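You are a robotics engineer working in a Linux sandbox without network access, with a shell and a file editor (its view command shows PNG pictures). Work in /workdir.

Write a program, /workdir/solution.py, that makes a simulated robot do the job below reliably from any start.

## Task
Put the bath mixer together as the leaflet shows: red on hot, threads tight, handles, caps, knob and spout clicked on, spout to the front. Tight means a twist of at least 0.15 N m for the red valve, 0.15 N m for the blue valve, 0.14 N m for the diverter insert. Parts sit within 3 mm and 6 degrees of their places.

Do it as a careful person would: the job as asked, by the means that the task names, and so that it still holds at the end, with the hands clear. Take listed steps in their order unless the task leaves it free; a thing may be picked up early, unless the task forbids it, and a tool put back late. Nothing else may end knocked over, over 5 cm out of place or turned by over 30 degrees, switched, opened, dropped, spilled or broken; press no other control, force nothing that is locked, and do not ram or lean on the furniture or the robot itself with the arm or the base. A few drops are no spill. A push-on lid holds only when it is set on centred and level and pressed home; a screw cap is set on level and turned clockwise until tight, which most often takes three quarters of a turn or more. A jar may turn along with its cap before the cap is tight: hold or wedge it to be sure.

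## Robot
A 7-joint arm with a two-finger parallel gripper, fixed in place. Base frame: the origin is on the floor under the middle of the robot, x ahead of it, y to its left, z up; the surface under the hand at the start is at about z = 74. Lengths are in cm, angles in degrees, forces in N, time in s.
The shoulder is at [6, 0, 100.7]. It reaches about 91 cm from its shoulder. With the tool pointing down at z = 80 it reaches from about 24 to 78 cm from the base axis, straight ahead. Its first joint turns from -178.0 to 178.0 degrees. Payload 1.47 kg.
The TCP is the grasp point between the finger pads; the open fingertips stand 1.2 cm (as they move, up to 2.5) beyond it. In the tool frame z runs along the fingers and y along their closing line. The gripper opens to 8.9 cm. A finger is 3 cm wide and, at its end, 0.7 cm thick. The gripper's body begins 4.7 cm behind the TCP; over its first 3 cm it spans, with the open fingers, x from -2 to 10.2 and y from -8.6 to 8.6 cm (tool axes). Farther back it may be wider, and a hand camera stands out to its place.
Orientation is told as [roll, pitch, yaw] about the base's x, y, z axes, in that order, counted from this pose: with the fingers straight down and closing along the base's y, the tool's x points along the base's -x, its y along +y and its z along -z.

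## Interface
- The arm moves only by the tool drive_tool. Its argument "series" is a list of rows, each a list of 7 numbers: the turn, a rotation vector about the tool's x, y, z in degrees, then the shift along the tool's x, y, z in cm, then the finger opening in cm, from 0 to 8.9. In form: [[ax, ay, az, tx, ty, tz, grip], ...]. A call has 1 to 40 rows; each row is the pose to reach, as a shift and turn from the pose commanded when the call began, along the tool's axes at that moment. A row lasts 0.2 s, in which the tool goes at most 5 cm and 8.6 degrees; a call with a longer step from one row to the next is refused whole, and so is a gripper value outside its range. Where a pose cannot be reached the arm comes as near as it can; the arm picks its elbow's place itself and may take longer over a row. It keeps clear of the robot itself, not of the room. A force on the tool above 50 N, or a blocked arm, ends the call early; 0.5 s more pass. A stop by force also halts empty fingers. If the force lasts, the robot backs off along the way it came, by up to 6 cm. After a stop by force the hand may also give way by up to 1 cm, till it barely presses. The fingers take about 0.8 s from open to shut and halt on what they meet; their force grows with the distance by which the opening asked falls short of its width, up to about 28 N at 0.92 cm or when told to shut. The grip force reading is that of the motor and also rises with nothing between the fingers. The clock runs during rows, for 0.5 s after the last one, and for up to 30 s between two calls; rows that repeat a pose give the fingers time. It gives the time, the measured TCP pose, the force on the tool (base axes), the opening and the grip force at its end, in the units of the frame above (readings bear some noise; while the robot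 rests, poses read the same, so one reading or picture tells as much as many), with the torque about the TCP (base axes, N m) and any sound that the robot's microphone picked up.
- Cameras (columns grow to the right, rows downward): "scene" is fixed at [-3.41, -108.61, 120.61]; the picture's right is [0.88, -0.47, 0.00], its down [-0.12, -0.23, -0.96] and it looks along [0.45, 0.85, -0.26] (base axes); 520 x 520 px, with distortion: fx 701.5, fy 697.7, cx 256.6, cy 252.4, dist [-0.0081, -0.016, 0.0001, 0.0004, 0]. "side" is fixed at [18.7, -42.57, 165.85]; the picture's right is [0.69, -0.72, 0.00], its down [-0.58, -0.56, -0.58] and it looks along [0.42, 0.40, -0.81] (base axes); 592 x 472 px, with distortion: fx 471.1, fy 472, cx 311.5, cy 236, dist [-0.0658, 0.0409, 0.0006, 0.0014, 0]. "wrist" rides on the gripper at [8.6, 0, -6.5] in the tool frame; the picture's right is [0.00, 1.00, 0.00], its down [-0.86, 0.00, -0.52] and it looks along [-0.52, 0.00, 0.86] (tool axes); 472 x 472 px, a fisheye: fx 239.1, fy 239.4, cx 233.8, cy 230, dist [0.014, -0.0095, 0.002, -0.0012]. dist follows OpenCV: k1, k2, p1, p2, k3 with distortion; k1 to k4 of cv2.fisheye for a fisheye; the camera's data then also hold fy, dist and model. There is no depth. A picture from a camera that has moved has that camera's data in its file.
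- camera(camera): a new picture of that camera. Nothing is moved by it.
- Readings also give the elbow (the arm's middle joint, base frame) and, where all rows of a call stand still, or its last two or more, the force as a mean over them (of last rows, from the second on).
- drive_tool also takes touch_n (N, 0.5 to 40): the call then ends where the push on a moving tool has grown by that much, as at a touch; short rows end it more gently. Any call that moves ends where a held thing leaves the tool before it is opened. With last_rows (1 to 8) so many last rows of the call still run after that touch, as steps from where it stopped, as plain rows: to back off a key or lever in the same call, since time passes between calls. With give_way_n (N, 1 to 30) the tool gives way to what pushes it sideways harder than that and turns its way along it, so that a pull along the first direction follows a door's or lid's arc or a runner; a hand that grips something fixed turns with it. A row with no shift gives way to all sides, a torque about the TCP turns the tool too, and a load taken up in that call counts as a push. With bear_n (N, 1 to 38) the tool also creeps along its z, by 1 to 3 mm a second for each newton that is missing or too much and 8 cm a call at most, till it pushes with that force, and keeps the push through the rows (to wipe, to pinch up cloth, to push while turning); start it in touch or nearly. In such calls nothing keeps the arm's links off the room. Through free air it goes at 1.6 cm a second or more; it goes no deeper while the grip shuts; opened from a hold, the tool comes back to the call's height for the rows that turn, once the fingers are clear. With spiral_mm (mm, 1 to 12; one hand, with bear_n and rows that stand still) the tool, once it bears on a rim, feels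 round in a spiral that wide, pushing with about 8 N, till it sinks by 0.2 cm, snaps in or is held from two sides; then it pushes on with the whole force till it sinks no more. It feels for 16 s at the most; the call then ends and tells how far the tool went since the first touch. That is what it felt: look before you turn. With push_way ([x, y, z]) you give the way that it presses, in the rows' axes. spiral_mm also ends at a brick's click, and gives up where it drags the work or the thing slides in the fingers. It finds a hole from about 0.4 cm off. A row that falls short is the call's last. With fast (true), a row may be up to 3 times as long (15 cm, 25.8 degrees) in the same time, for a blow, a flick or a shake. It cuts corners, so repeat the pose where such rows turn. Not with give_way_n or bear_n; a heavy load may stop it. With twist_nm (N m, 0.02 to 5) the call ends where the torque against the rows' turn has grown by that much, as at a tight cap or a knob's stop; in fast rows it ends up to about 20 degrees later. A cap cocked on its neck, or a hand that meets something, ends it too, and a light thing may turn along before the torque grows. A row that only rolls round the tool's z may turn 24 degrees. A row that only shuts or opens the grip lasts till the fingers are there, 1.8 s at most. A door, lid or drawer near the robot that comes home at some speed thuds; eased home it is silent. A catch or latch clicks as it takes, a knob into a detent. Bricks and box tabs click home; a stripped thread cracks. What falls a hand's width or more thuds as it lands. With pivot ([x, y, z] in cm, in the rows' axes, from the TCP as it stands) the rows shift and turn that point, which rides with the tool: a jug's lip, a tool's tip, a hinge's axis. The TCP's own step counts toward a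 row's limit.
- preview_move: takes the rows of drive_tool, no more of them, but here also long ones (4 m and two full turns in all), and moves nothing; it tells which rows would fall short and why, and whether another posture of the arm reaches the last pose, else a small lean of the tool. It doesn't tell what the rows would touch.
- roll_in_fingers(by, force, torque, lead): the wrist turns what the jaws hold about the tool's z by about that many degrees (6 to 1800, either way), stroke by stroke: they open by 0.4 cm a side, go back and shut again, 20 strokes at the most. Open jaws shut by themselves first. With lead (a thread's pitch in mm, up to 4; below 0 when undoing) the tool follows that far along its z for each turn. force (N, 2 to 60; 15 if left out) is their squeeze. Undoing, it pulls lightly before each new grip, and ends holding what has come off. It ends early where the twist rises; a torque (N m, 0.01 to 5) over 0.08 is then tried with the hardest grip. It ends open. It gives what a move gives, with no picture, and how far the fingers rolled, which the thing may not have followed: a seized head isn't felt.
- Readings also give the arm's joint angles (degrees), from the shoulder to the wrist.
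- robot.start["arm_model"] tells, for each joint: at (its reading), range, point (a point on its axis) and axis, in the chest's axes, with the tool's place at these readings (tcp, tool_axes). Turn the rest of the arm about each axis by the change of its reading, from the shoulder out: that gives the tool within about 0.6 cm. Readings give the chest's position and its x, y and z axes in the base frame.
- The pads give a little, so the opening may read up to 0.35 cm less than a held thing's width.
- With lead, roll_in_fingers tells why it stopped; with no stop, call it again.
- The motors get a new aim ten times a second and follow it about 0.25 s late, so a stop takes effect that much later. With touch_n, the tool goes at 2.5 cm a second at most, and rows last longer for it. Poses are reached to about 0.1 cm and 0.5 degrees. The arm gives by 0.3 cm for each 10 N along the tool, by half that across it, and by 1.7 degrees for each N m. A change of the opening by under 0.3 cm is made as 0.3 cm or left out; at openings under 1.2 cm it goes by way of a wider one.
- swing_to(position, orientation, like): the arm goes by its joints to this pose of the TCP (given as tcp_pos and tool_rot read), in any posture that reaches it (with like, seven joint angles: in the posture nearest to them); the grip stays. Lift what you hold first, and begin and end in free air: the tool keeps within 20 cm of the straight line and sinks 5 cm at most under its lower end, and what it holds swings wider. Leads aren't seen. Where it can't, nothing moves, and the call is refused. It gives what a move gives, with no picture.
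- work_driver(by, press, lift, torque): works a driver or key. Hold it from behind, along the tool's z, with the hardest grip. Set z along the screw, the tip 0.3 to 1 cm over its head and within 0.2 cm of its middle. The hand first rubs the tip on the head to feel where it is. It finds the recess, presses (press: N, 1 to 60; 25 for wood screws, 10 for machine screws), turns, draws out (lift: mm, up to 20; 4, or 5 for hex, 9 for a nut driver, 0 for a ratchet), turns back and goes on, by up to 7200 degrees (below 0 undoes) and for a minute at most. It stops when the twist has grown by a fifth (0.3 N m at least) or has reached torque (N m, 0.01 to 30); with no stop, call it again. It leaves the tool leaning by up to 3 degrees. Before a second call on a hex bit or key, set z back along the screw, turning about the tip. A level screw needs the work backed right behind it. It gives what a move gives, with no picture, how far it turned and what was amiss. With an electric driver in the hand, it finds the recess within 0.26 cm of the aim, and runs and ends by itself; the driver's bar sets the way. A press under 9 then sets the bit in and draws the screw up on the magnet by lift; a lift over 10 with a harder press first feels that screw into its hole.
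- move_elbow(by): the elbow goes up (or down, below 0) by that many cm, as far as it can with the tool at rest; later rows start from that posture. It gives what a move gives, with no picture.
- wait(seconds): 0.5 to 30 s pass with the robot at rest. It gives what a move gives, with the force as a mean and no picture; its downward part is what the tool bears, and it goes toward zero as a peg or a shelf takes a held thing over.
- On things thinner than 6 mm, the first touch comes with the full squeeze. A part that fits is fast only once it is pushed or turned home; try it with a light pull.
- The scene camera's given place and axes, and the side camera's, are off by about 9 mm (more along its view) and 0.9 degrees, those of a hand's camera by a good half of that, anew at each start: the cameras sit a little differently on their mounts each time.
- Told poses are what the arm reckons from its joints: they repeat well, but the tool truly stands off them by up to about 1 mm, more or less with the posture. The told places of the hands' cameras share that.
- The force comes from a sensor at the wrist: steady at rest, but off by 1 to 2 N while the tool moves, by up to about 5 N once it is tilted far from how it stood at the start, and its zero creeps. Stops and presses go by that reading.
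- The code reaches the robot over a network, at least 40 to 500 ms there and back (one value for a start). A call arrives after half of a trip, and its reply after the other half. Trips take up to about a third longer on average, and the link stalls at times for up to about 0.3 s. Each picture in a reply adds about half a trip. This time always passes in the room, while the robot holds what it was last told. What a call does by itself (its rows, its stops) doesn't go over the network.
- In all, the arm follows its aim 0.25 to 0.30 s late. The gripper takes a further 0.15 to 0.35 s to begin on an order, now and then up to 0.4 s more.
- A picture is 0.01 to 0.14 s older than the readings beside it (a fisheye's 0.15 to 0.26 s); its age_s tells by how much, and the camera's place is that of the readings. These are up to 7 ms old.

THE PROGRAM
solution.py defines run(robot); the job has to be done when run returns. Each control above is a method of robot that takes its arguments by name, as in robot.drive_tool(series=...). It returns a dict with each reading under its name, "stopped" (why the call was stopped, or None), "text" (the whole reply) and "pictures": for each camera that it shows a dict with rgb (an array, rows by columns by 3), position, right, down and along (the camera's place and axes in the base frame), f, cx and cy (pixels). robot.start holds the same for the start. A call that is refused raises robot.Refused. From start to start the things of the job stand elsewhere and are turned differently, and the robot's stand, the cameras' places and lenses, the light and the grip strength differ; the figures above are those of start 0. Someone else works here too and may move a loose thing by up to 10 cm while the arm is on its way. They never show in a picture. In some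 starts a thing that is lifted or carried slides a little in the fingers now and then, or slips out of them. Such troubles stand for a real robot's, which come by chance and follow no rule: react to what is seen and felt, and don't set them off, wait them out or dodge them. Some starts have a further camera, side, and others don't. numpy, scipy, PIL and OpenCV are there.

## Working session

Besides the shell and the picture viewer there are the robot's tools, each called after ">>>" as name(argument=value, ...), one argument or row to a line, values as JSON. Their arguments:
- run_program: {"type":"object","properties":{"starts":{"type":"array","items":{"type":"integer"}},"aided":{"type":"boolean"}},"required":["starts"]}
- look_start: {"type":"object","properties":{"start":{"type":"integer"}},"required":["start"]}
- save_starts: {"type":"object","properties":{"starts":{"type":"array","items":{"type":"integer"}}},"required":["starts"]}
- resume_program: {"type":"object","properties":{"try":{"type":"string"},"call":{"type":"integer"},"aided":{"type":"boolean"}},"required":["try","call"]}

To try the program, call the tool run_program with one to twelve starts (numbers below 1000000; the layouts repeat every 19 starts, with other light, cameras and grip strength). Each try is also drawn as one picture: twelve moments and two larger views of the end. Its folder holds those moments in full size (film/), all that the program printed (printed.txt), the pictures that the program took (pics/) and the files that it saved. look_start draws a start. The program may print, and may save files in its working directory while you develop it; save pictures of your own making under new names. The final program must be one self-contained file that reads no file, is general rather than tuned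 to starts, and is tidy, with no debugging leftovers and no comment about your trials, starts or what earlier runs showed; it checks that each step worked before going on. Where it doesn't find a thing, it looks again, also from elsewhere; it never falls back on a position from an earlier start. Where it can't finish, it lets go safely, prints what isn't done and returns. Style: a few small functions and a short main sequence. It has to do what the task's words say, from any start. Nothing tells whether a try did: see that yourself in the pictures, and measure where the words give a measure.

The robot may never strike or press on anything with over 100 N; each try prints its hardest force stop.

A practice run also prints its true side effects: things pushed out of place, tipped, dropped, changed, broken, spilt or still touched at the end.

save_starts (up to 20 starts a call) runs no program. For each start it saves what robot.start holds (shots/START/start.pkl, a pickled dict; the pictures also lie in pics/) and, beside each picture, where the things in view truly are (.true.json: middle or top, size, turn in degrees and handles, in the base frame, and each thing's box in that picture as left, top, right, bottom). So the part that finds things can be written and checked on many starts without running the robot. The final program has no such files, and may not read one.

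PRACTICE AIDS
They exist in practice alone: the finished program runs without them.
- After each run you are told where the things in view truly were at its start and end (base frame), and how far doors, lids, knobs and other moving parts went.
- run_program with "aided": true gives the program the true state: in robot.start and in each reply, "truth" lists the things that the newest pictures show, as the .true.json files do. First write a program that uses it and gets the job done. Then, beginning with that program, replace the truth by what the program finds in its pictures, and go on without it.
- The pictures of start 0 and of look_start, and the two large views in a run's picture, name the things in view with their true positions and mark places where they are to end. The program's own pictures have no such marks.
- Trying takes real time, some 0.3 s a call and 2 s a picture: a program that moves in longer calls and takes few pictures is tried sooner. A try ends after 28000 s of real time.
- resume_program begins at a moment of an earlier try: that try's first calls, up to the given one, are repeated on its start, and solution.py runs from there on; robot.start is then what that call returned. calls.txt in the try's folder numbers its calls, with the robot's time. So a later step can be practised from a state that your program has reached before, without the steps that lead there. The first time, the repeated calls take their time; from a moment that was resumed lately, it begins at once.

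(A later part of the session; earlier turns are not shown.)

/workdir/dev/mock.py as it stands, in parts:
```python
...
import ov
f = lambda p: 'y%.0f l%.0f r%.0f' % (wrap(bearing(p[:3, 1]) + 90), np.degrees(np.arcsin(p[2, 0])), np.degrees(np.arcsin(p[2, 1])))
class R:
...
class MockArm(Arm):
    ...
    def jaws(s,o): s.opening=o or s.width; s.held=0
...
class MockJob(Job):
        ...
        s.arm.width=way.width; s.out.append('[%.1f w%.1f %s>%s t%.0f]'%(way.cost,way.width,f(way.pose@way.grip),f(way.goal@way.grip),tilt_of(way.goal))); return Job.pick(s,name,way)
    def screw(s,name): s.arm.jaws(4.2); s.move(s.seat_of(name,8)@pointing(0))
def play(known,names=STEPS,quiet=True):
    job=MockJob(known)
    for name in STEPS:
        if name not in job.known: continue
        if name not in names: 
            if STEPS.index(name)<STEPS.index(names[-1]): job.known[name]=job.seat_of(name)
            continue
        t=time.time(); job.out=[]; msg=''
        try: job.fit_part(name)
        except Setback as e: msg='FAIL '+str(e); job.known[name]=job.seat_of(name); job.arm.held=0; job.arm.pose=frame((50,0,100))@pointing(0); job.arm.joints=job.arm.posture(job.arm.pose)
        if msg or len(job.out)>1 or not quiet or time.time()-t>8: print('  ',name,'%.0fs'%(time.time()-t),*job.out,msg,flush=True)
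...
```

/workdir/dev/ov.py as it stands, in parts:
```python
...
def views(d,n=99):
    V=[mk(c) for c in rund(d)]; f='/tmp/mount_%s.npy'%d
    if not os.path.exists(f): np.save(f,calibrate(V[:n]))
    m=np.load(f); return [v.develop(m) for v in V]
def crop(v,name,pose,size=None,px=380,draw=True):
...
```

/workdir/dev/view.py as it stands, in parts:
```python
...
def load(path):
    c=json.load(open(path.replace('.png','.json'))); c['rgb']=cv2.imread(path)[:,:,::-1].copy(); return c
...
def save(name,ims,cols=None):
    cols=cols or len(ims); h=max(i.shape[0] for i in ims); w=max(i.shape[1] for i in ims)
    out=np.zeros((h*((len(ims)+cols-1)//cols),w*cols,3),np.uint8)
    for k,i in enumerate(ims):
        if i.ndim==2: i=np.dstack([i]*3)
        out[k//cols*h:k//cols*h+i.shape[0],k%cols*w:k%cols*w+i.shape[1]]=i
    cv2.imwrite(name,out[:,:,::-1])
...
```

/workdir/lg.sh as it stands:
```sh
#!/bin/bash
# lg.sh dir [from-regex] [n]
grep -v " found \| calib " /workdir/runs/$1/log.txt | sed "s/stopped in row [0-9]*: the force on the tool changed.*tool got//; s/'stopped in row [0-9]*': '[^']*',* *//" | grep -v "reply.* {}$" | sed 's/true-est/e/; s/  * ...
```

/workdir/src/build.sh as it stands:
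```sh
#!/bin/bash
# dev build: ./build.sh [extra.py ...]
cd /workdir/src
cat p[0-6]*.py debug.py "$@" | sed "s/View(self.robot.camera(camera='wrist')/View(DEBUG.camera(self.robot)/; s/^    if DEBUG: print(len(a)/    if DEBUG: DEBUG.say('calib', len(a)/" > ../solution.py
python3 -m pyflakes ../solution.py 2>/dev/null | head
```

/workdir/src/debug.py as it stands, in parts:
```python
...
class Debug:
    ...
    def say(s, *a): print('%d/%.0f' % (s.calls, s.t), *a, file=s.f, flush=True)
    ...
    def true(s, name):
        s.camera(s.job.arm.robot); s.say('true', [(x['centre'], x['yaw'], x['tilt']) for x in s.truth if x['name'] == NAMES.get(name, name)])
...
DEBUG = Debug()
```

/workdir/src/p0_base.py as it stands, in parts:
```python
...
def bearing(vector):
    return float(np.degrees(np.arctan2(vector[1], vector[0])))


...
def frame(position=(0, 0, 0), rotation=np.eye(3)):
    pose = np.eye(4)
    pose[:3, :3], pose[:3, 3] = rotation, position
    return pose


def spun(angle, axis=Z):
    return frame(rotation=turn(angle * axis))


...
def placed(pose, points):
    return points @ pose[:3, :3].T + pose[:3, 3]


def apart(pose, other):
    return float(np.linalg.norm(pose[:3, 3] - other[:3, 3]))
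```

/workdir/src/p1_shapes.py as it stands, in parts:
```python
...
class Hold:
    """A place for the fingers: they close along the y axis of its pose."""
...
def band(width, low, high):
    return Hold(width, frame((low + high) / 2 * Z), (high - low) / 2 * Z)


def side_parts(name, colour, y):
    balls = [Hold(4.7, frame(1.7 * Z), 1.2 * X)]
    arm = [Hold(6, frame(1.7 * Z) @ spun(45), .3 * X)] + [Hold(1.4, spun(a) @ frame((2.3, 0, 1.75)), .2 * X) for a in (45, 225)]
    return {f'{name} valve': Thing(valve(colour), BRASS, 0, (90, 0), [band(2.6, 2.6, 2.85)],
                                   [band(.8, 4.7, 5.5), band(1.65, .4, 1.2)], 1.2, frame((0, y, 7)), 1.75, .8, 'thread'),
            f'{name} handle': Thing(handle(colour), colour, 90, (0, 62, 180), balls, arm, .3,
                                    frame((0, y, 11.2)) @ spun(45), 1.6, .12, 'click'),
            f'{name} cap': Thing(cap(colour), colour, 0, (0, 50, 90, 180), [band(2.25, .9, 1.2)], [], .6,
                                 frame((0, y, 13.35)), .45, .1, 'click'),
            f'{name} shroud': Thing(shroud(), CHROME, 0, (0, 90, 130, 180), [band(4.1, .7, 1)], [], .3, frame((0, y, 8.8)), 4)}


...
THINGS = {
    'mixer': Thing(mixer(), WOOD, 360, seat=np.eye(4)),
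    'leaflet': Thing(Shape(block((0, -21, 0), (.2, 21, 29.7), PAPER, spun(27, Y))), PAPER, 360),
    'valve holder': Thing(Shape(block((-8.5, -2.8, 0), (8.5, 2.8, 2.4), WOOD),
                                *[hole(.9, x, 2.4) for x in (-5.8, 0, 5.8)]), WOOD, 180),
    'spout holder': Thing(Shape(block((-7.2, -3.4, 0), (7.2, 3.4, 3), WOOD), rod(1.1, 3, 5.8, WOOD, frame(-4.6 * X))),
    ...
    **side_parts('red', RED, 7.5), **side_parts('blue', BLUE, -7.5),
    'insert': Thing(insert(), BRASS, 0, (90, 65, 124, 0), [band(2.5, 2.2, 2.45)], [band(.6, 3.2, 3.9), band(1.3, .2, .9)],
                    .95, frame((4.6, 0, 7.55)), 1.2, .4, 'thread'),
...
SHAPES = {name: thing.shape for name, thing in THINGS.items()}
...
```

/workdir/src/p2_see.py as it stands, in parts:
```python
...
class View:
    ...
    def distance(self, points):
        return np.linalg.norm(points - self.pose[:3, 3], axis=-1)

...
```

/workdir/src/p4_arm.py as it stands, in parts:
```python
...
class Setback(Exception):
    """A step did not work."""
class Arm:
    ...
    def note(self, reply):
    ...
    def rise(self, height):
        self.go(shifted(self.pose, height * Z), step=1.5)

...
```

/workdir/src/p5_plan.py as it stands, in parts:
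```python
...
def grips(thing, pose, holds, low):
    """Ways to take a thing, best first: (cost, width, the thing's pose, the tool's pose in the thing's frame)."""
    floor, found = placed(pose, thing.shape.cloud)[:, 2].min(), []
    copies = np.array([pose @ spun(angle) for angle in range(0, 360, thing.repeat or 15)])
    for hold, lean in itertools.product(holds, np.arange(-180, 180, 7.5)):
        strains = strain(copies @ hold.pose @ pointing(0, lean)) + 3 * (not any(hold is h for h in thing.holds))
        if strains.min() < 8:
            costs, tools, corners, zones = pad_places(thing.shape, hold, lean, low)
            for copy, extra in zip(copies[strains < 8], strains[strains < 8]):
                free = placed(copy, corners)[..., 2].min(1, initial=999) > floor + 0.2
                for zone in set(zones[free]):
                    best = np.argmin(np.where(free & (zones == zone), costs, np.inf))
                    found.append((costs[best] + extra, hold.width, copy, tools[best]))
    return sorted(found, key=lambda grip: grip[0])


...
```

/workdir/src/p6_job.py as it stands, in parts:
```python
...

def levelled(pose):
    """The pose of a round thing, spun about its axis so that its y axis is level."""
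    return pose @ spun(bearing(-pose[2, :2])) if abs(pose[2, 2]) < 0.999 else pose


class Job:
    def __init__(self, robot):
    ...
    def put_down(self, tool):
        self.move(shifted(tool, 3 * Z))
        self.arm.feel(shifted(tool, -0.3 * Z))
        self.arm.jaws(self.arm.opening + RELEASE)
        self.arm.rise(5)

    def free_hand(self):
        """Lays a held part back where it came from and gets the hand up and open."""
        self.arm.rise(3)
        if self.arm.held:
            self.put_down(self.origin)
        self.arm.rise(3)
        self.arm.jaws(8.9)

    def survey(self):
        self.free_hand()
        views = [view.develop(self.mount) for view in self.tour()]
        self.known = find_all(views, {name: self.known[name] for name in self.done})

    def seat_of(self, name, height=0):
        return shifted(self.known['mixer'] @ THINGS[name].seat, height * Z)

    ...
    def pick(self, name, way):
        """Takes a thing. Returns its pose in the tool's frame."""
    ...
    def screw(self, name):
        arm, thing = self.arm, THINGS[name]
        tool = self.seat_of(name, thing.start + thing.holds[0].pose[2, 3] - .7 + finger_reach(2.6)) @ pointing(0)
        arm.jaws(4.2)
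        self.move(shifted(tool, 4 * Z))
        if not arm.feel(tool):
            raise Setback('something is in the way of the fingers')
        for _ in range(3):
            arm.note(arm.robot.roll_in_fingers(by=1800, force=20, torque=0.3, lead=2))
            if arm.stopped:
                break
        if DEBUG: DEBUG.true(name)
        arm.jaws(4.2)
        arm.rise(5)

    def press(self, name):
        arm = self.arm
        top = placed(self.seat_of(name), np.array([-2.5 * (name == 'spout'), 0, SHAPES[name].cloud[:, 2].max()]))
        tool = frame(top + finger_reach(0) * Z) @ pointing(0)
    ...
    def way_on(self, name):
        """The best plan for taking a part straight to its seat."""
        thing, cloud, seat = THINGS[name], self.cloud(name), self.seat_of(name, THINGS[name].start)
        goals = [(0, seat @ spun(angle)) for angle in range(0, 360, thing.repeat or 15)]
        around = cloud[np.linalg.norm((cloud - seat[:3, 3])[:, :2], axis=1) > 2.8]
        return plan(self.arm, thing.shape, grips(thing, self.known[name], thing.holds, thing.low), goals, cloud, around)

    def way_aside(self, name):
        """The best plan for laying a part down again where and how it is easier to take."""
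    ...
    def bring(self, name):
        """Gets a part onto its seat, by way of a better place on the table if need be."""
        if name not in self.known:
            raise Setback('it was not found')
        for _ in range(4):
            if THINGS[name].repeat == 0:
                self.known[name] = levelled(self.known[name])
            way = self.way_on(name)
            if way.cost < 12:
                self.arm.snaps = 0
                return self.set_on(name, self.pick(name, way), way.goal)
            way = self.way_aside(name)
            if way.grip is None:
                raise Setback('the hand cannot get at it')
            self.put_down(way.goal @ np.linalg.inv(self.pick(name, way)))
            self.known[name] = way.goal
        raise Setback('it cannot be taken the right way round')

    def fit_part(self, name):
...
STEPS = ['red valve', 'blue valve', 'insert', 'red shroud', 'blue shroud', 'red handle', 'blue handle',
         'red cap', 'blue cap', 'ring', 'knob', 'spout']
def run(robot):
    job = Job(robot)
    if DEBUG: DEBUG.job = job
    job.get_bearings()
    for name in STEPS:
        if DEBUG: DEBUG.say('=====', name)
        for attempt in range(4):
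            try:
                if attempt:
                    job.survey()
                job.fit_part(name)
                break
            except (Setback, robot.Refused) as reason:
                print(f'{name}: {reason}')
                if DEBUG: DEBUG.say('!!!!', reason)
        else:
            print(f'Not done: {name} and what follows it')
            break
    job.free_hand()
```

```bash
cd /workdir; ./lg.sh 018_start1 . 200 | cut -c1-220
```

```text
31/39 mixer [ 61.91 -11. 74. ] -0.11918783624459754 mount [-0.15 0.25 0.41] [-0.21 0.54 -0.26]
31/39 ===== red valve
31/39 aside 1.97 [77.43 4.64 77. ] yaw 241 lean -15 roll -0 open 4.2 -> [40.75 29.75 77. ] yaw 45 lean -15 roll -0
34/52 spot v10 0.75 moved [-0.01 0.1 0. ] e [ 0.09 -0.04 0. ] tilt 90 yaw -90.0
37/55 spot v11 0.74 moved [-0.03 -0.14 0. ] e [0.11 0.1 0. ] tilt 90 yaw -90.0
39/57 gripped v12 o 2.76 e [ 0.03 0.09 -0. ] tilt 90 yaw -103.0 
41/58 lifted v13 o 2.76 e [ 0.02 0.13 -0.05] tilt 90 yaw -4.0 
44/64 reply [40.7, 29.62, 77.08] [0.5, 0.0, 0.6] 2.76 "}
46/68 plan 7.27 [39.63 28.63 77.03] yaw 45 lean 45 roll -0 open 4.2 -> [62.84 -5.08 85.93] yaw -60 lean -45 roll 0
51/75 spot v14 0.69 moved [-0.04 -0.09 0. ] e [ 0.06 -0.03 0. ] tilt 90 yaw 134.0
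54/78 spot v15 0.68 moved [0.01 0. 0. ] e [ 0.03 -0.01 0. ] tilt 90 yaw 134.0
56/80 gripped v16 o 2.76 e [-0.05 -0.03 0. ] tilt 90 yaw 38.0 
58/82 lifted v17 o 2.76 e [ 0.01 -0.04 0.03] tilt 90 yaw 37.0 
63/89 above v18 o 2.76 e [-0.04 -0.02 0.06] tilt 1 yaw -60.0 
64/91 reply [62.91, -5.06, 85.81] [0.5, 0.4, 0.6] 2.76 "}
65/92 reply [62.91, -5.06, 85.81] [0.8, 0.4, 0.4] 2.76 "}
66/92 touched v19 o 2.76 e [ 0.01 -0.03 0.09] tilt 0 yaw -59.0 from goal [ 0.05 0.02 -0.09]
74/168 reply [61.98, -3.48, 86.11] [-0.1, 0.1, -0.2] 4.11 {'fingers rolled': 1090.0, 'strokes': 7}
75/206 reply [62.0, -3.48, 86.05] [0.0, 0.0, 0.0] 4.11 the twist at the wrist rose to the torque asked for {'fingers rolled': 332.0, 'strokes': 4}
76/206 true [([62.0, -3.5, 83.9], -59.0, 0)]
78/208 ===== blue valve
78/208 aside 2.12 [76.88 -7.71 77. ] yaw 138 lean -15 roll -0 open 4.2 -> [40.75 29.75 77. ] yaw 45 lean -15 roll -0
83/218 spot v20 0.73 moved [-0.07 0.12 0. ] e [ 0.24 -0.17 0. ] tilt 90 yaw 168.0
86/222 spot v21 0.78 moved [ 0.17 -0.07 0. ] e [ 0.07 -0.1 0. ] tilt 90 yaw 168.0
88/224 gripped v22 o 2.76 e [ 0.08 -0.09 0. ] tilt 90 yaw -70.0 
90/225 lifted v23 o 2.76 e [ 0.02 -0.07 -0.05] tilt 90 yaw -66.0 
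93/232 reply [40.96, 29.98, 77.01] [0.0, 0.3, 0.4] 2.76 "}
95/235 plan 7.1 [40.21 29.21 76.99] yaw 45 lean 15 roll -0 open 4.2 -> [ 60.34 -17.59 85.11] yaw 150 lean -75 roll 0
98/238 spot v24 0.71 moved [-0.02 0.08 0. ] e [ 0.01 -0.07 0. ] tilt 90 yaw 134.0
101/242 spot v25 0.67 moved [0.1 0.03 0. ] e [-0.07 -0.12 0. ] tilt 90 yaw 134.0
103/243 gripped v26 o 2.76 e [-0.04 -0.15 0. ] tilt 90 yaw -16.0 
126/269 plan 7.27 [40.92 24.49 76.99] yaw -14 lean 15 roll -0 open 4.2 -> [ 60.34 -17.59 85.11] yaw 150 lean -75 roll 0
129/281 spot v34 0.61 moved [-0.03 0. 0. ] e [ 0.13 -0.03 0. ] tilt 90 yaw 76.0
132/284 spot v35 0.64 moved [ 0.08 -0.09 0. ] e [0.04 0.03 0. ] tilt 90 yaw 76.0
134/286 gripped v36 o 2.76 e [ 0.03 0.03 -0. ] tilt 90 yaw 76.0 
136/288 lifted v37 o 2.76 e [-0.05 -0.01 0.03] tilt 90 yaw 76.0 
141/298 above v38 o 2.76 e [-0.04 -0.01 0.04] tilt 1 yaw -150.0 
142/300 reply [60.45, -17.57, 85.07] [-0.3, -0.2, 0.7] 2.76 "}
143/301 reply [60.45, -17.57, 85.07] [0.2, -0.3, 0.8] 2.76 "}
144/301 touched v39 o 2.76 e [-0.04 -0. 0.03] tilt 0 yaw -148.0 from goal [ 0.15 -0.02 -0.03]
152/379 reply [62.01, -18.51, 86.27] [0.1, -0.2, -0.1] 3.59 {'fingers rolled': 1100.0, 'strokes': 7}
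153/414 reply [62.0, -18.53, 86.09] [-0.2, -0.3, 0.1] 3.59 the twist at the wrist rose to the torque asked for {'fingers rolled': 310.0, 'strokes': 4}
154/414 true [([62.0, -18.5, 83.9], -148.0, 0)]
156/417 ===== insert
156/417 plan 7.94 [63.3 5.82 77.18] yaw -19 lean 30 roll -0 open 4.1 -> [ 64.58 -11. 85.51] yaw 180 lean -60 roll 0
161/423 spot v40 0.71 moved [-0.01 0.08 0. ] e [ 0. 0.03 -0.05] tilt 90 yaw -19.0
164/426 spot v41 0.6 moved [ 0.03 -0. 0. ] e [-0.02 0.07 -0.05] tilt 90 yaw -19.0
166/428 gripped v42 o 2.47 e [-0.03 -0.05 -0.05] tilt 90 yaw -106.0 
168/430 lifted v43 o 2.47 e [-0.01 0.02 -0.01] tilt 90 yaw -104.0 
173/438 above v44 o 2.47 e [ 0.05 0.01 -0.01] tilt 1 yaw 179.0 
174/440 reply [64.57, -11.02, 85.57] [-0.3, -0.5, 0.5] 2.47 "}
175/441 reply [64.57, -11.02, 85.57] [-0.6, -0.4, 0.5] 2.47 "}
176/441 touched v45 o 2.47 e [ 0.05 0.02 -0.06] tilt 0 yaw 178.0 from goal [ 0.05 -0.01 0.06]
184/525 reply [66.6, -11.05, 85.95] [-0.3, -0.5, 0.3] 3.72 the twist at the wrist rose to the torque asked for {'fingers rolled': 1031.0, 'strokes': 8}
185/525 true [([66.6, -11.0, 83.6], -179.0, 0)]
187/527 ===== red shroud
187/527 plan 0.91 [62.58 31.84 76.73] yaw 30 lean 0 roll 0 open 5.7 -> [61.93 -3.5 85.53] yaw -0 lean 0 roll 0
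190/532 spot v46 0.98 moved [ 0.02 -0.03 0. ] e [ 0.1 -0.01 0. ] tilt 0 yaw 178.0
193/536 spot v47 0.96 moved [0.03 0. 0. ] e [ 0.07 -0.01 0. ] tilt 0 yaw 178.0
195/538 gripped v48 o 4.08 e [-0.02 -0.03 -0. ] tilt 0 yaw 177.0 
197/540 lifted v49 o 4.08 e [ 0.06 -0.04 -0.04] tilt 0 yaw 177.0 
199/542 reply [64.54, 6.2, 90.56] [-0.1, -3.8, 2.3] 1.64 the held thing left the tool; the commanded pose is now the measured one {'heard': 'thud'}
221/567 plan 0.91 [69.42 13.95 76.73] yaw 15 lean 0 roll 0 open 5.7 -> [61.93 -3.5 85.53] yaw -0 lean 0 roll 0
224/576 spot v57 0.98 moved [ 0.02 -0.08 0. ] e [0.06 0.13 0. ] tilt 0 yaw 118.0
227/580 spot v58 0.96 moved [0.02 0.06 0. ] e [0.04 0.07 0. ] tilt 0 yaw 118.0
229/582 gripped v59 o 3.95 e [0.03 0.02 0. ] tilt 0 yaw 119.0 
231/583 lifted v60 o 3.95 e [ 0.04 0.02 -0.01] tilt 0 yaw 119.0 
235/589 above v61 o 3.95 e [ 0.04 -0. -0.03] tilt 0 yaw 104.0 
236/592 reply [62.04, -3.5, 85.58] [-0.5, -0.6, 0.4] 3.95 "}
237/593 reply [62.06, -3.5, 85.58] [-0.5, -0.5, 0.4] 3.95 "}
238/593 touched v62 o 3.95 e [ 0.06 -0. 0.02] tilt 0 yaw 104.0 from goal [ 0.11 0. -0.02]
240/596 ===== blue shroud
240/596 plan 0.91 [45.04 18.38 76.73] yaw 30 lean 0 roll 0 open 5.7 -> [ 61.9 -18.5 85.53] yaw -15 lean 0 roll 0
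245/603 spot v63 0.93 moved [-0.03 -0. 0. ] e [ 0.09 -0.08 0. ] tilt 0 yaw -48.0
248/607 spot v64 0.92 moved [ 0.1 -0.05 0. ] e [-0. -0.03 0. ] tilt 0 yaw -48.0
250/609 gripped v65 o 4.0 e [-0.06 -0.01 0. ] tilt 0 yaw -47.0 
252/610 lifted v66 o 4.0 e [-0.04 -0.03 -0.09] tilt 0 yaw -47.0 
256/616 above v67 o 4.0 e [-0.06 -0.05 0. ] tilt 0 yaw -93.0 
257/620 reply [61.93, -18.47, 85.47] [0.3, -0.5, 0.7] 4.0 "}
258/620 reply [61.93, -18.47, 85.47] [-0.7, -0.4, 0.9] 4.0 "}
259/620 touched v68 o 4.0 e [-0.06 -0.03 0. ] tilt 0 yaw -93.0 from goal [ 0.07 0.02 -0. ]
261/623 ===== red handle
261/623 plan 1.02 [ 42.13 -36.55 76.91] yaw -37 lean 0 roll 0 open 6.3 -> [61.93 -3.5 88.11] yaw -45 lean 0 roll 0
266/629 spot v69 0.74 moved [ 0.03 -0.1 0. ] e [0.05 0.05 0. ] tilt 0 yaw -82.0
269/632 spot v70 0.7 moved [-0.03 0.02 0. ] e [0.08 0.03 0. ] tilt 0 yaw -82.0
271/634 gripped v71 o 4.73 e [-0.04 0.02 0. ] tilt 0 yaw -82.0 
273/636 lifted v72 o 4.73 e [0.04 0.03 0.05] tilt 0 yaw -82.0 
277/642 above v73 o 4.73 e [ 0.03 -0.02 -0.04] tilt 0 yaw -90.0 
278/644 reply [62.02, -3.52, 88.28] [-0.6, -0.3, 0.7] 4.73 "}
279/645 reply [62.06, -3.53, 88.27] [-0.2, 0.0, 0.9] 4.73 "}
280/645 touched v74 o 4.73 e [-0.01 -0.01 -0.03] tilt 0 yaw -90.0 from goal [0.09 0. 0.13]
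285/654 reply [61.96, -3.54, 90.39] [-0.5, -0.3, 0.9] 0.0 "}
286/655 reply [61.98, -3.54, 90.39] [-0.6, -0.3, 0.8] 0.0 "}
287/656 reply [62.0, -3.55, 90.39] [-0.7, -0.4, 0.7] 0.0 "}
287/656 press 10 0.16 
288/657 reply [62.01, -3.55, 90.38] [-0.8, -0.7, 1.3] 0.0 "}
288/657 press 16 0.15 
289/659 reply [61.99, -3.55, 90.26] [-0.7, -0.2, 1.4] 0.0 "}
289/659 press 22 0.03 snap
290/659 true [([62.0, -3.5, 86.5], -90.0, 0)]
291/660 ===== blue handle
291/660 plan 1.0 [ 55.13 -42.63 76.91] yaw -40 lean 0 roll 0 open 6.3 -> [ 61.9 -18.5 88.11] yaw -45 lean 0 roll 0
295/665 spot v75 0.7 moved [-0.04 -0.07 0. ] e [0.12 0.01 0. ] tilt 0 yaw -84.0
298/668 spot v76 0.65 moved [ 0.13 -0.05 0. ] e [-0.01 0.06 0. ] tilt 0 yaw -84.0
300/670 gripped v77 o 4.73 e [ 0.04 0.03 -0. ] tilt 0 yaw -84.0 
302/672 lifted v78 o 4.73 e [ 0.03 -0.03 0.05] tilt 0 yaw -84.0 
306/677 above v79 o 4.73 e [ 0.04 0.01 -0. ] tilt 1 yaw -90.0 
307/680 reply [61.82, -18.31, 88.34] [0.9, -1.0, 1.0] 4.73 "}
308/681 reply [61.82, -18.31, 88.33] [0.7, -1.1, 0.6] 4.73 "}
309/681 touched v80 o 4.73 e [ 0.09 -0.09 0.16] tilt 6 yaw -90.0 from goal [0.01 0.09 0.14]
314/689 reply [61.89, -18.49, 90.39] [-0.5, -0.6, 1.2] 0.0 "}
315/690 reply [61.93, -18.51, 90.39] [-0.4, -0.2, 0.5] 0.0 "}
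316/691 reply [61.95, -18.54, 90.37] [-0.6, -0.5, 0.9] 0.0 "}
316/691 press 10 0.14 
317/693 reply [61.96, -18.55, 90.37] [-0.8, -0.4, 1.2] 0.0 "}
317/693 press 16 0.14 
318/694 reply [61.96, -18.56, 90.37] [-1.4, 0.0, 1.5] 0.0 "}
318/694 press 22 0.14 
319/696 reply [61.94, -18.56, 90.36] [-2.0, -0.1, 3.5] 0.0 "}
319/696 press 28 0.13 
320/698 reply [62.02, -18.54, 90.27] [-0.5, -0.3, 0.8] 0.0 "}
320/698 press 34 0.04 snap
321/698 true [([62.0, -18.5, 86.5], -89.0, 0)]
322/699 ===== red cap
322/699 plan 1.24 [ 44.89 -13.61 77.15] yaw -15 lean 0 roll 0 open 3.9 -> [61.93 -3.5 90.6 ] yaw -0 lean 0 roll 0
326/704 spot v81 0.86 moved [ 0.08 -0.04 0. ] e [0.03 0.05 0. ] tilt 0 yaw 173.0
329/707 spot v82 0.72 moved [ 0.15 -0.08 0. ] e [-0.12 0.13 0. ] tilt 0 yaw 173.0
331/709 gripped v83 o 2.24 e [-0.14 0.03 0. ] tilt 0 yaw 173.0 
333/710 lifted v84 o 2.24 e [-0.1 0.02 -0.01] tilt 0 yaw 173.0 
337/714 above v85 o 2.24 e [-0.15 0.03 -0.02] tilt 0 yaw -171.0 
338/716 reply [62.04, -3.47, 90.6] [2.7, -1.3, -4.0] 2.24 "}
339/717 reply [62.07, -3.48, 90.56] [0.8, -1.0, 0.0] 2.24 "}
340/717 touched v86 o 2.24 e [-0.15 -0.02 -0.04] tilt 0 yaw -171.0 from goal [ 0.22 0.02 -0.11]
345/725 reply [61.91, -3.52, 91.37] [-0.6, -0.4, 1.1] 0.0 "}
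346/726 reply [61.9, -3.53, 91.37] [-1.1, -0.3, 0.8] 0.0 "}
347/727 reply [61.9, -3.53, 91.37] [-0.8, -0.4, 1.2] 0.0 "}
347/727 press 10 -0.1 
348/728 reply [61.89, -3.53, 91.37] [-1.0, -0.2, 1.3] 0.0 "}
348/728 press 16 -0.1 
349/730 reply [61.9, -3.53, 91.37] [-0.8, -0.5, 1.6] 0.0 "}
349/730 press 22 -0.1 
350/731 reply [61.93, -3.52, 91.36] [-1.2, -0.3, 3.2] 0.0 "}
350/731 press 28 -0.11 
351/733 reply [62.0, -3.47, 91.38] [-2.8, -0.6, 4.1] 0.0 "}
351/733 press 34 -0.09 
352/735 reply [62.11, -3.48, 91.37] [-3.2, -0.1, 5.0] 0.0 "}
352/735 press 40 -0.1 
353/735 true [([62.0, -3.5, 88.1], -171.0, 0)]
354/736 ===== blue cap
354/736 plan 1.27 [ 51.34 -26.21 77.15] yaw -60 lean 0 roll 0 open 3.9 -> [ 61.9 -18.5 90.6] yaw -0 lean 0 roll 0
358/742 spot v87 0.69 moved [-0.04 -0.19 0. ] e [0.1 0.09 0. ] tilt 0 yaw -102.0
361/746 spot v88 0.65 moved [0.18 0.01 0. ] e [-0.08 0.08 0. ] tilt 0 yaw -102.0
363/748 gripped v89 o 2.29 e [-0.04 0.06 0. ] tilt 0 yaw -102.0 
365/749 lifted v90 o 2.29 e [-0.1 0.06 0. ] tilt 0 yaw -102.0 
369/754 above v91 o 2.29 e [-0.13 -0.01 -0.03] tilt 0 yaw -42.0 
370/756 reply [62.0, -18.49, 90.74] [1.8, -0.3, -1.1] 2.29 "}
371/757 reply [62.0, -18.5, 90.72] [0.5, 0.2, 0.0] 2.29 "}
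372/757 touched v92 o 2.29 e [-0.08 0.01 0.03] tilt 1 yaw -41.0 from goal [ 0.19 -0.02 0.12]
377/764 reply [61.97, -18.52, 91.48] [-0.3, -0.3, 1.0] 0.0 "}
378/765 reply [61.96, -18.52, 91.48] [-0.7, -0.4, 0.7] 0.0 "}
379/766 reply [61.97, -18.53, 91.48] [-0.7, -0.1, 0.9] 0.0 "}
379/766 press 10 0.01 
380/768 reply [61.99, -18.53, 91.48] [-1.3, 0.0, 1.5] 0.0 "}
380/768 press 16 0.01 
381/769 reply [61.98, -18.53, 91.48] [-0.7, -0.1, 1.4] 0.0 "}
381/769 press 22 0.01 
382/771 reply [62.02, -18.54, 91.48] [-1.4, -0.1, 2.6] 0.0 "}
382/771 press 28 0.01 
383/772 reply [62.1, -18.55, 91.5] [-1.2, -0.3, 2.9] 0.0 "}
383/772 press 34 0.03 
384/774 reply [62.24, -18.57, 91.49] [-3.4, 0.2, 4.6] 0.0 "}
384/774 press 40 0.02 
385/774 true [([62.0, -18.5, 88.2], -41.0, 0)]
386/776 ===== ring
386/776 plan 3.11 [76.82 17.44 76.91] yaw 120 lean -15 roll 0 open 5.5 -> [ 61.68 -10.76 84.51] yaw -45 lean -15 roll 0
389/782 spot v93 1.14 moved [0.03 0.12 0. ] e [ 0.12 -0.14 0. ] tilt 0 yaw -141.0
392/785 spot v94 1.02 moved [-0.12 0.12 0. ] e [ 0.24 -0.25 0. ] tilt 0 yaw -141.0
394/787 gripped v95 o 3.87 e [ 0.18 -0.29 -0. ] tilt 0 yaw -141.0 
396/789 lifted v96 o 3.87 e [ 0.16 -0.25 -0.02] tilt 0 yaw -141.0 
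401/796 above v97 o 3.8 e [-0.24 0.2 -0.07] tilt 1 yaw 59.0 
402/798 reply [61.59, -10.65, 85.69] [-0.5, -0.6, 0.4] 3.8 "}
403/799 reply [61.62, -10.6, 85.68] [0.0, -0.6, 0.1] 3.8 "}
404/799 touched v98 o 3.8 e [-0.26 0.25 -0.04] tilt 5 yaw 59.0 from goal [0.05 0.05 1.14]
405/802 reply [61.82, -10.83, 84.75] [-0.8, -0.1, 1.3] 3.8 stopped in row 3: it sank and bears again, or is held from two sides; the commanded pose is now the measured one {'the tool went since the fi
406/802 spiralled v99 o 3.8 e [-0.27 0.18 -0.01] tilt 0 yaw 59.0 from goal [ 0.26 -0.19 0.21]
408/804 ===== knob
408/804 plan 0.07 [51.38 -5.82 77.29] yaw 45 lean 0 roll 0 open 4.0 -> [ 66.51 -11. 87.59] yaw -15 lean 0 roll 0
413/812 spot v100 0.83 moved [0.14 0.16 0. ] e [-0.12 -0.24 0. ] tilt 0 yaw -9.0
416/815 spot v101 0.9 moved [ 0.01 -0.04 0. ] e [-0.13 -0.2 0. ] tilt 0 yaw -9.0
418/817 gripped v102 o 2.31 e [-0.16 -0.17 0. ] tilt 0 yaw -9.0 
420/818 lifted v103 o 2.31 e [-0.16 -0.18 -0.03] tilt 0 yaw -9.0 
425/824 above v104 o 2.31 e [-0.21 0.05 -0.39] tilt 1 yaw -71.0 
426/826 reply [66.62, -10.99, 88.28] [-0.1, -0.5, 1.2] 2.31 "}
427/827 reply [66.62, -10.99, 88.28] [0.2, -0.4, 0.7] 2.31 "}
428/827 touched v105 o 2.31 e [-0.1 -0.02 -0.4 ] tilt 7 yaw -72.0 from goal [0.09 0.03 0.7 ]
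429/835 reply [66.81, -11.07, 88.2] [-0.8, -0.3, 0.3] 2.31 stopped in row 3: it sank and bears again, or is held from two sides; the commanded pose is now the measured one {'the tool went since the fi
430/835 spiralled v106 o 2.31 e [-0.17 0.05 -0.42] tilt 1 yaw -71.0 from goal [ 0.25 -0.04 0.62]
435/842 reply [66.5, -10.99, 89.39] [0.1, -0.3, 1.1] 0.0 "}
436/844 reply [66.57, -11.01, 89.38] [-0.6, -0.7, 0.5] 0.0 "}
437/845 reply [66.58, -11.02, 89.38] [-0.6, -0.5, 1.0] 0.0 "}
```

```bash
cd /workdir/src; python3 - <<'E'
def sub(f,a,b):
    s=open(f).read(); assert a in s,(f,a); open(f,'w').write(s.replace(a,b))
f='p6_job.py'
sub(f,'''            way = self.way_aside(name)
            if way.grip is None:
                raise Setback('the hand cannot get at it')
            self.put_down(way.goal @ np.linalg.inv(self.pick(name, way)))
            self.known[name] = way.goal
        raise Setback('it cannot be taken the right way round')
''','''            self.lay_aside(name)
        raise Setback('it cannot be taken the right way round')

    def lay_aside(self, name):
        way = self.way_aside(name)
        if way.grip is None:
            raise Setback('the hand cannot get at it')
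        self.put_down(way.goal @ np.linalg.inv(self.pick(name, way)))
        self.known[name] = way.goal

    def hemmed_in(self, name):
        """Whether the parts that go on before this one would leave too little room to take it."""
        now = self.known
        if name not in now or apart(now[name], now['mixer']) > 18:
            return False
        self.known = {**now, **{earlier: self.seat_of(earlier) for earlier in STEPS[:STEPS.index(name)]}}
        hemmed = self.way_on(name).cost > 12 and self.way_aside(name).cost > 12
        self.known = now
        return hemmed

    def make_room(self):
        for name in STEPS[1:-1]:
            if self.hemmed_in(name):
                self.lay_aside(name)
''')
sub(f,'''            if THINGS[name].repeat == 0:
                self.known[name] = levelled(self.known[name])
''','')
sub('p5_plan.py','''    copies = np.array([pose @ spun''','''    if thing.repeat == 0 and abs(pose[2, 2]) < 0.999:
        pose = pose @ spun(bearing(-pose[2, :2]))
    copies = np.array([pose @ spun''')
sub(f,'''def levelled(pose):
    """The pose of a round thing, spun about its axis so that its y axis is level."""
    return pose @ spun(bearing(-pose[2, :2])) if abs(pose[2, 2]) < 0.999 else pose


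''','')
sub(f,'''        for _ in range(3):
            arm.note(arm.robot.roll_in_fingers(by=1800, force=20, torque=0.3, lead=2))
            if arm.stopped:
                break
        if DEBUG: DEBUG.true(name)
        arm.jaws(4.2)
        arm.rise(5)
''','''        for _ in range(3):
            arm.note(arm.robot.roll_in_fingers(by=1800, force=20, torque=0.3, lead=2))
            if arm.stopped:
                break
        if DEBUG: DEBUG.true(name)
        tight = 'torque asked for' in arm.stopped
        arm.jaws(4.2)
        arm.rise(5)
        if not tight:
            raise Setback('its thread did not come tight')
''')
sub(f,'''        if DEBUG: DEBUG.true(name)
        arm.rise(4)

''','''        if DEBUG: DEBUG.true(name)
        arm.rise(4)
        if not arm.snaps:
            raise Setback('it did not click')

''')
sub(f,'''    for name in STEPS:
        if DEBUG: DEBUG.say('=====', name)''','''    try:
        job.make_room()
    except Setback as reason:
        if DEBUG: DEBUG.say('!!!!', reason)
        job.survey()
    for name in STEPS:
        if DEBUG: DEBUG.say('=====', name)''')
sub(f,'''            break
    job.free_hand()''','''            break
    try:
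        job.free_hand()
    except Setback:
        pass''')
sub('../dev/mock.py','''    job=MockJob(known)
''','''    job=MockJob(known); t=time.time()
    try: job.make_room()
    except Setback as e: print('   room FAIL',e)
    if job.out or time.time()-t>15: print('   room %.0fs'%(time.time()-t),*job.out)
''')
sub('../dev/mock.py','np.arcsin(p[2, 0])','np.arcsin(p[2, 0]*.99999)')
E
cd ../dev; export OMP_NUM_THREADS=1 OPENBLAS_NUM_THREADS=1; (python3 mock.py q 8 0 3 17 > /tmp/m1.txt 2>&1 &  python3 mock.py q 13 16 14 > /tmp/m2.txt 2>&1; wait); cat /tmp/m1.txt /tmp/m2.txt
```

```text
8
   room 28s [2.0 w3.9 y0 l7 r0>y15 l7 r0 t0]
   red handle 0s [1.0 w4.7 y-46 l0 r0>y-45 l0 r0 t0] FAIL it did not click
   blue handle 14s [10.5 w1.4 y-2 l37 r0>y-45 l37 r0 t0] [1.0 w4.7 y-90 l0 r0>y-45 l0 r0 t0] FAIL it did not click
   red cap 0s [1.3 w2.2 y30 l0 r0>y0 l0 r0 t0] FAIL it did not click
   blue cap 1s [1.2 w2.2 y0 l0 r0>y0 l0 r0 t0] FAIL it did not click
   knob 1s [0.0 w2.4 y0 l0 r0>y-15 l0 r0 t0] FAIL it did not click
   spout 2s [0.0 w2.0 y-11 l0 r0>y0 l0 r0 t0] FAIL it did not click
0
   insert 6s [8.8 w0.6 y-26 l-7 r0>y-45 l-7 r0 t90] [7.6 w2.5 y-45 l-22 r0>y-0 l67 r0 t0] 
   blue shroud 9s [2.6 w4.1 y0 l15 r0>y-15 l15 r0 t0] 
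   red handle 0s [1.1 w4.7 y-87 l0 r0>y45 l0 r0 t0] FAIL it did not click
   blue handle 0s [1.1 w4.7 y-91 l0 r0>y-45 l0 r0 t0] FAIL it did not click
   red cap 2s [1.9 w2.2 y150 l0 r0>y-0 l0 r0 t0] FAIL it did not click
   blue cap 0s [1.4 w2.2 y15 l0 r0>y-0 l0 r0 t0] FAIL it did not click
   knob 1s [0.1 w2.4 y0 l0 r0>y-0 l0 r0 t0] FAIL it did not click
   spout 2s [0.0 w2.0 y-12 l0 r0>y-0 l0 r0 t0] FAIL it did not click
3
   insert 4s [4.7 w1.3 y66 l0 r0>y30 l0 r0 t90] [7.6 w2.5 y30 l-22 r0>y0 l67 r0 t0] 
   red handle 0s [1.0 w4.7 y-30 l0 r0>y45 l0 r0 t0] FAIL it did not click
   blue handle 1s [1.2 w4.7 y-114 l0 r0>y-45 l0 r0 t0] FAIL it did not click
   red cap 1s [1.4 w2.2 y-90 l0 r0>y0 l0 r0 t0] FAIL it did not click
   blue cap 1s [1.2 w2.2 y0 l0 r0>y0 l0 r0 t0] FAIL it did not click
   knob 1s [0.0 w2.4 y0 l0 r0>y0 l0 r0 t0] FAIL it did not click
   spout 2s [0.0 w2.0 y-2 l0 r0>y0 l0 r0 t0] FAIL it did not click
17
   insert 5s [6.9 w1.3 y-106 l15 r0>y30 l15 r0 t90] [7.6 w2.5 y30 l-22 r0>y0 l67 r0 t0] 
   red handle 0s [1.1 w4.7 y31 l0 r0>y45 l0 r0 t0] FAIL it did not click
   blue handle 0s [1.1 w4.7 y-82 l0 r0>y-45 l0 r0 t0] FAIL it did not click
   red cap 0s [1.3 w2.2 y45 l0 r0>y0 l0 r0 t0] FAIL it did not click
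   blue cap 2s [1.8 w2.2 y-150 l0 r0>y0 l0 r0 t0] FAIL it did not click
   ring 8s [3.3 w3.9 y15 l15 r0>y-135 l15 r0 t0] 
   knob 1s [0.0 w2.4 y0 l0 r0>y0 l0 r0 t0] FAIL it did not click
   spout 2s [0.0 w2.0 y1 l0 r0>y0 l0 r0 t0] FAIL it did not click
13
   room FAIL the hand cannot get at it
   red valve 6s [7.7 w1.6 y-126 l-7 r15>y30 l-7 r0 t90] [7.1 w2.6 y30 l-15 r0>y15 l75 r0 t0] 
   insert 3s FAIL the hand cannot get at it
   red handle 0s [1.2 w4.7 y55 l0 r0>y45 l0 r0 t0] FAIL it did not click
   blue handle 0s [1.1 w4.7 y-72 l0 r0>y-45 l0 r0 t0] FAIL it did not click
   red cap 2s [1.5 w2.2 y60 l0 r0>y0 l0 r0 t0] FAIL it did not click
   blue cap 0s [1.2 w2.2 y0 l0 r0>y0 l0 r0 t0] FAIL it did not click
   knob 1s [0.1 w2.4 y0 l0 r0>y0 l0 r0 t0] FAIL it did not click
   spout 2s [0.0 w2.0 y32 l0 r0>y0 l0 r0 t0] FAIL it did not click
16
   red handle 0s [1.1 w4.7 y-63 l0 r0>y45 l0 r0 t0] FAIL it did not click
   blue handle 0s [1.1 w4.7 y-65 l0 r0>y45 l0 r0 t0] FAIL it did not click
   red cap 0s [1.2 w2.2 y45 l0 r0>y0 l0 r0 t0] FAIL it did not click
   blue cap 0s [1.2 w2.2 y0 l0 r0>y0 l0 r0 t0] FAIL it did not click
   knob 27s [4.5 w2.4 y30 l37 r0>y15 l37 r0 t0] FAIL it did not click
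   spout 2s [0.0 w2.0 y16 l0 r0>y0 l0 r0 t0] FAIL it did not click
14
   red valve 5s [0.9 w2.6 y-25 l7 r0>y45 l7 r0 t90] [7.1 w2.6 y45 l-15 r0>y15 l75 r0 t0] 
   insert 10s [2.5 w2.5 y-60 l0 r-15>y45 l0 r0 t90] [7.6 w2.5 y45 l-30 r0>y0 l60 r0 t0] 
   red handle 1s [1.2 w4.7 y-102 l0 r0>y45 l0 r0 t0] FAIL it did not click
   blue handle 0s [1.0 w4.7 y-21 l0 r0>y45 l0 r0 t0] FAIL it did not click
   red cap 3s [1.7 w2.2 y135 l0 r0>y0 l0 r0 t0] FAIL it did not click
   blue cap 0s [1.4 w2.2 y0 l0 r0>y0 l0 r0 t0] FAIL it did not click
   ring 11s [3.3 w3.9 y45 l15 r0>y135 l15 r0 t0] 
   knob 1s [0.1 w2.4 y0 l0 r0>y15 l0 r0 t0] FAIL it did not click
   spout 2s [0.0 w2.0 y3 l0 r0>y0 l0 r0 t0] FAIL it did not click
```

```bash
cd /workdir/dev; sed -i "s/^    def screw(s,name)/    def press(s,name): pass\n    def screw(s,name)/" mock.py; export OMP_NUM_THREADS=1; python3 - <<'E'
from mock import *
W=pickle.load(open('W/W13.pkl','rb')); m=W['mixer']
for k in ('insert','red valve','leaflet'): print(k,placed(np.linalg.inv(m)@W[k],SHAPES[k].middle),W[k][:3,2],W[k][:3,3])
V=views('019_start13',10)
V=sorted(V[:10],key=lambda v:v.distance(W['insert'][:3,3]))[:4]
save('/tmp/a.png',[crop(v,'insert',W['insert'],size=18) for v in V],4)
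E
```

```text
insert [9.21 5.1  1.25] [-0.23  0.97  0.  ] [71.73  7.22 75.25]
red valve [ 9.02 -5.07  1.2 ] [-0.59 -0.81  0.  ] [72.78  1.4  75.2 ]
leaflet [25.9   5.56 13.19] [0. 0. 1.] [81.12 10.12 74.  ]
```

View /tmp/a.png

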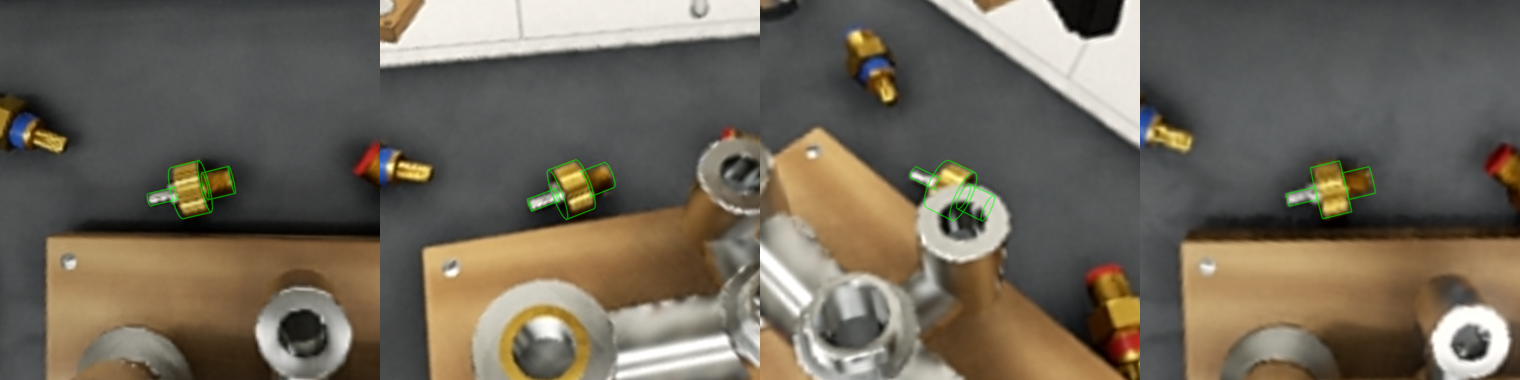

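```bash
cd /workdir/src; python3 - <<'E'
def sub(f,a,b):
    s=open(f).read(); assert a in s,(f,a); open(f,'w').write(s.replace(a,b))
f='p1_shapes.py'
sub(f,'''def side_parts(''','''def ends(length):
    return Hold(length, frame(length / 2 * Z) @ spun(90, X), .3 * X)


def side_parts(''')
sub(f,"[band(.8, 4.7, 5.5), band(1.65, .4, 1.2)], 1.2,","[band(.8, 4.7, 5.5), band(1.65, .4, 1.2), ends(5.8)], 1.2,")
sub(f,"[band(.6, 3.2, 3.9), band(1.3, .2, .9)],","[band(.6, 3.2, 3.9), band(1.3, .2, .9), ends(4.1)],")
E
cd ../dev; export OMP_NUM_THREADS=1 OPENBLAS_NUM_THREADS=1; (python3 mock.py q 0 3 17 > /tmp/m1.txt 2>&1 &  python3 mock.py q 13  4 > /tmp/m2.txt 2>&1; wait); cat /tmp/m1.txt /tmp/m2.txt
```

```text
0
   room 16s
   insert 14s [8.8 w0.6 y-26 l-7 r0>y-45 l-7 r0 t90] [7.6 w2.5 y-45 l-22 r0>y-0 l67 r0 t0] 
   blue shroud 8s [2.6 w4.1 y0 l15 r0>y-15 l15 r0 t0] 
3
   insert 5s [4.7 w1.3 y66 l0 r0>y30 l0 r0 t90] [7.6 w2.5 y30 l-22 r0>y0 l67 r0 t0] 
17
   insert 12s [6.9 w1.3 y-106 l15 r0>y30 l15 r0 t90] [7.6 w2.5 y30 l-22 r0>y0 l67 r0 t0] 
13
   red valve 18s [7.7 w1.6 y-126 l-7 r15>y30 l-7 r0 t90] [7.1 w2.6 y30 l-15 r0>y15 l75 r0 t0] 
   insert 5s [5.0 w4.1 y13 l0 r-0>y-60 l0 r-0 t90] [7.6 w2.5 y30 l-22 r0>y0 l67 r0 t0] 
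4
   room 25s [13.5 w2.5 y36 l50 r-15>y30 l52 r0 t90]
```

```bash
cd /workdir/src; ./build.sh
```

```text
(no output)
```

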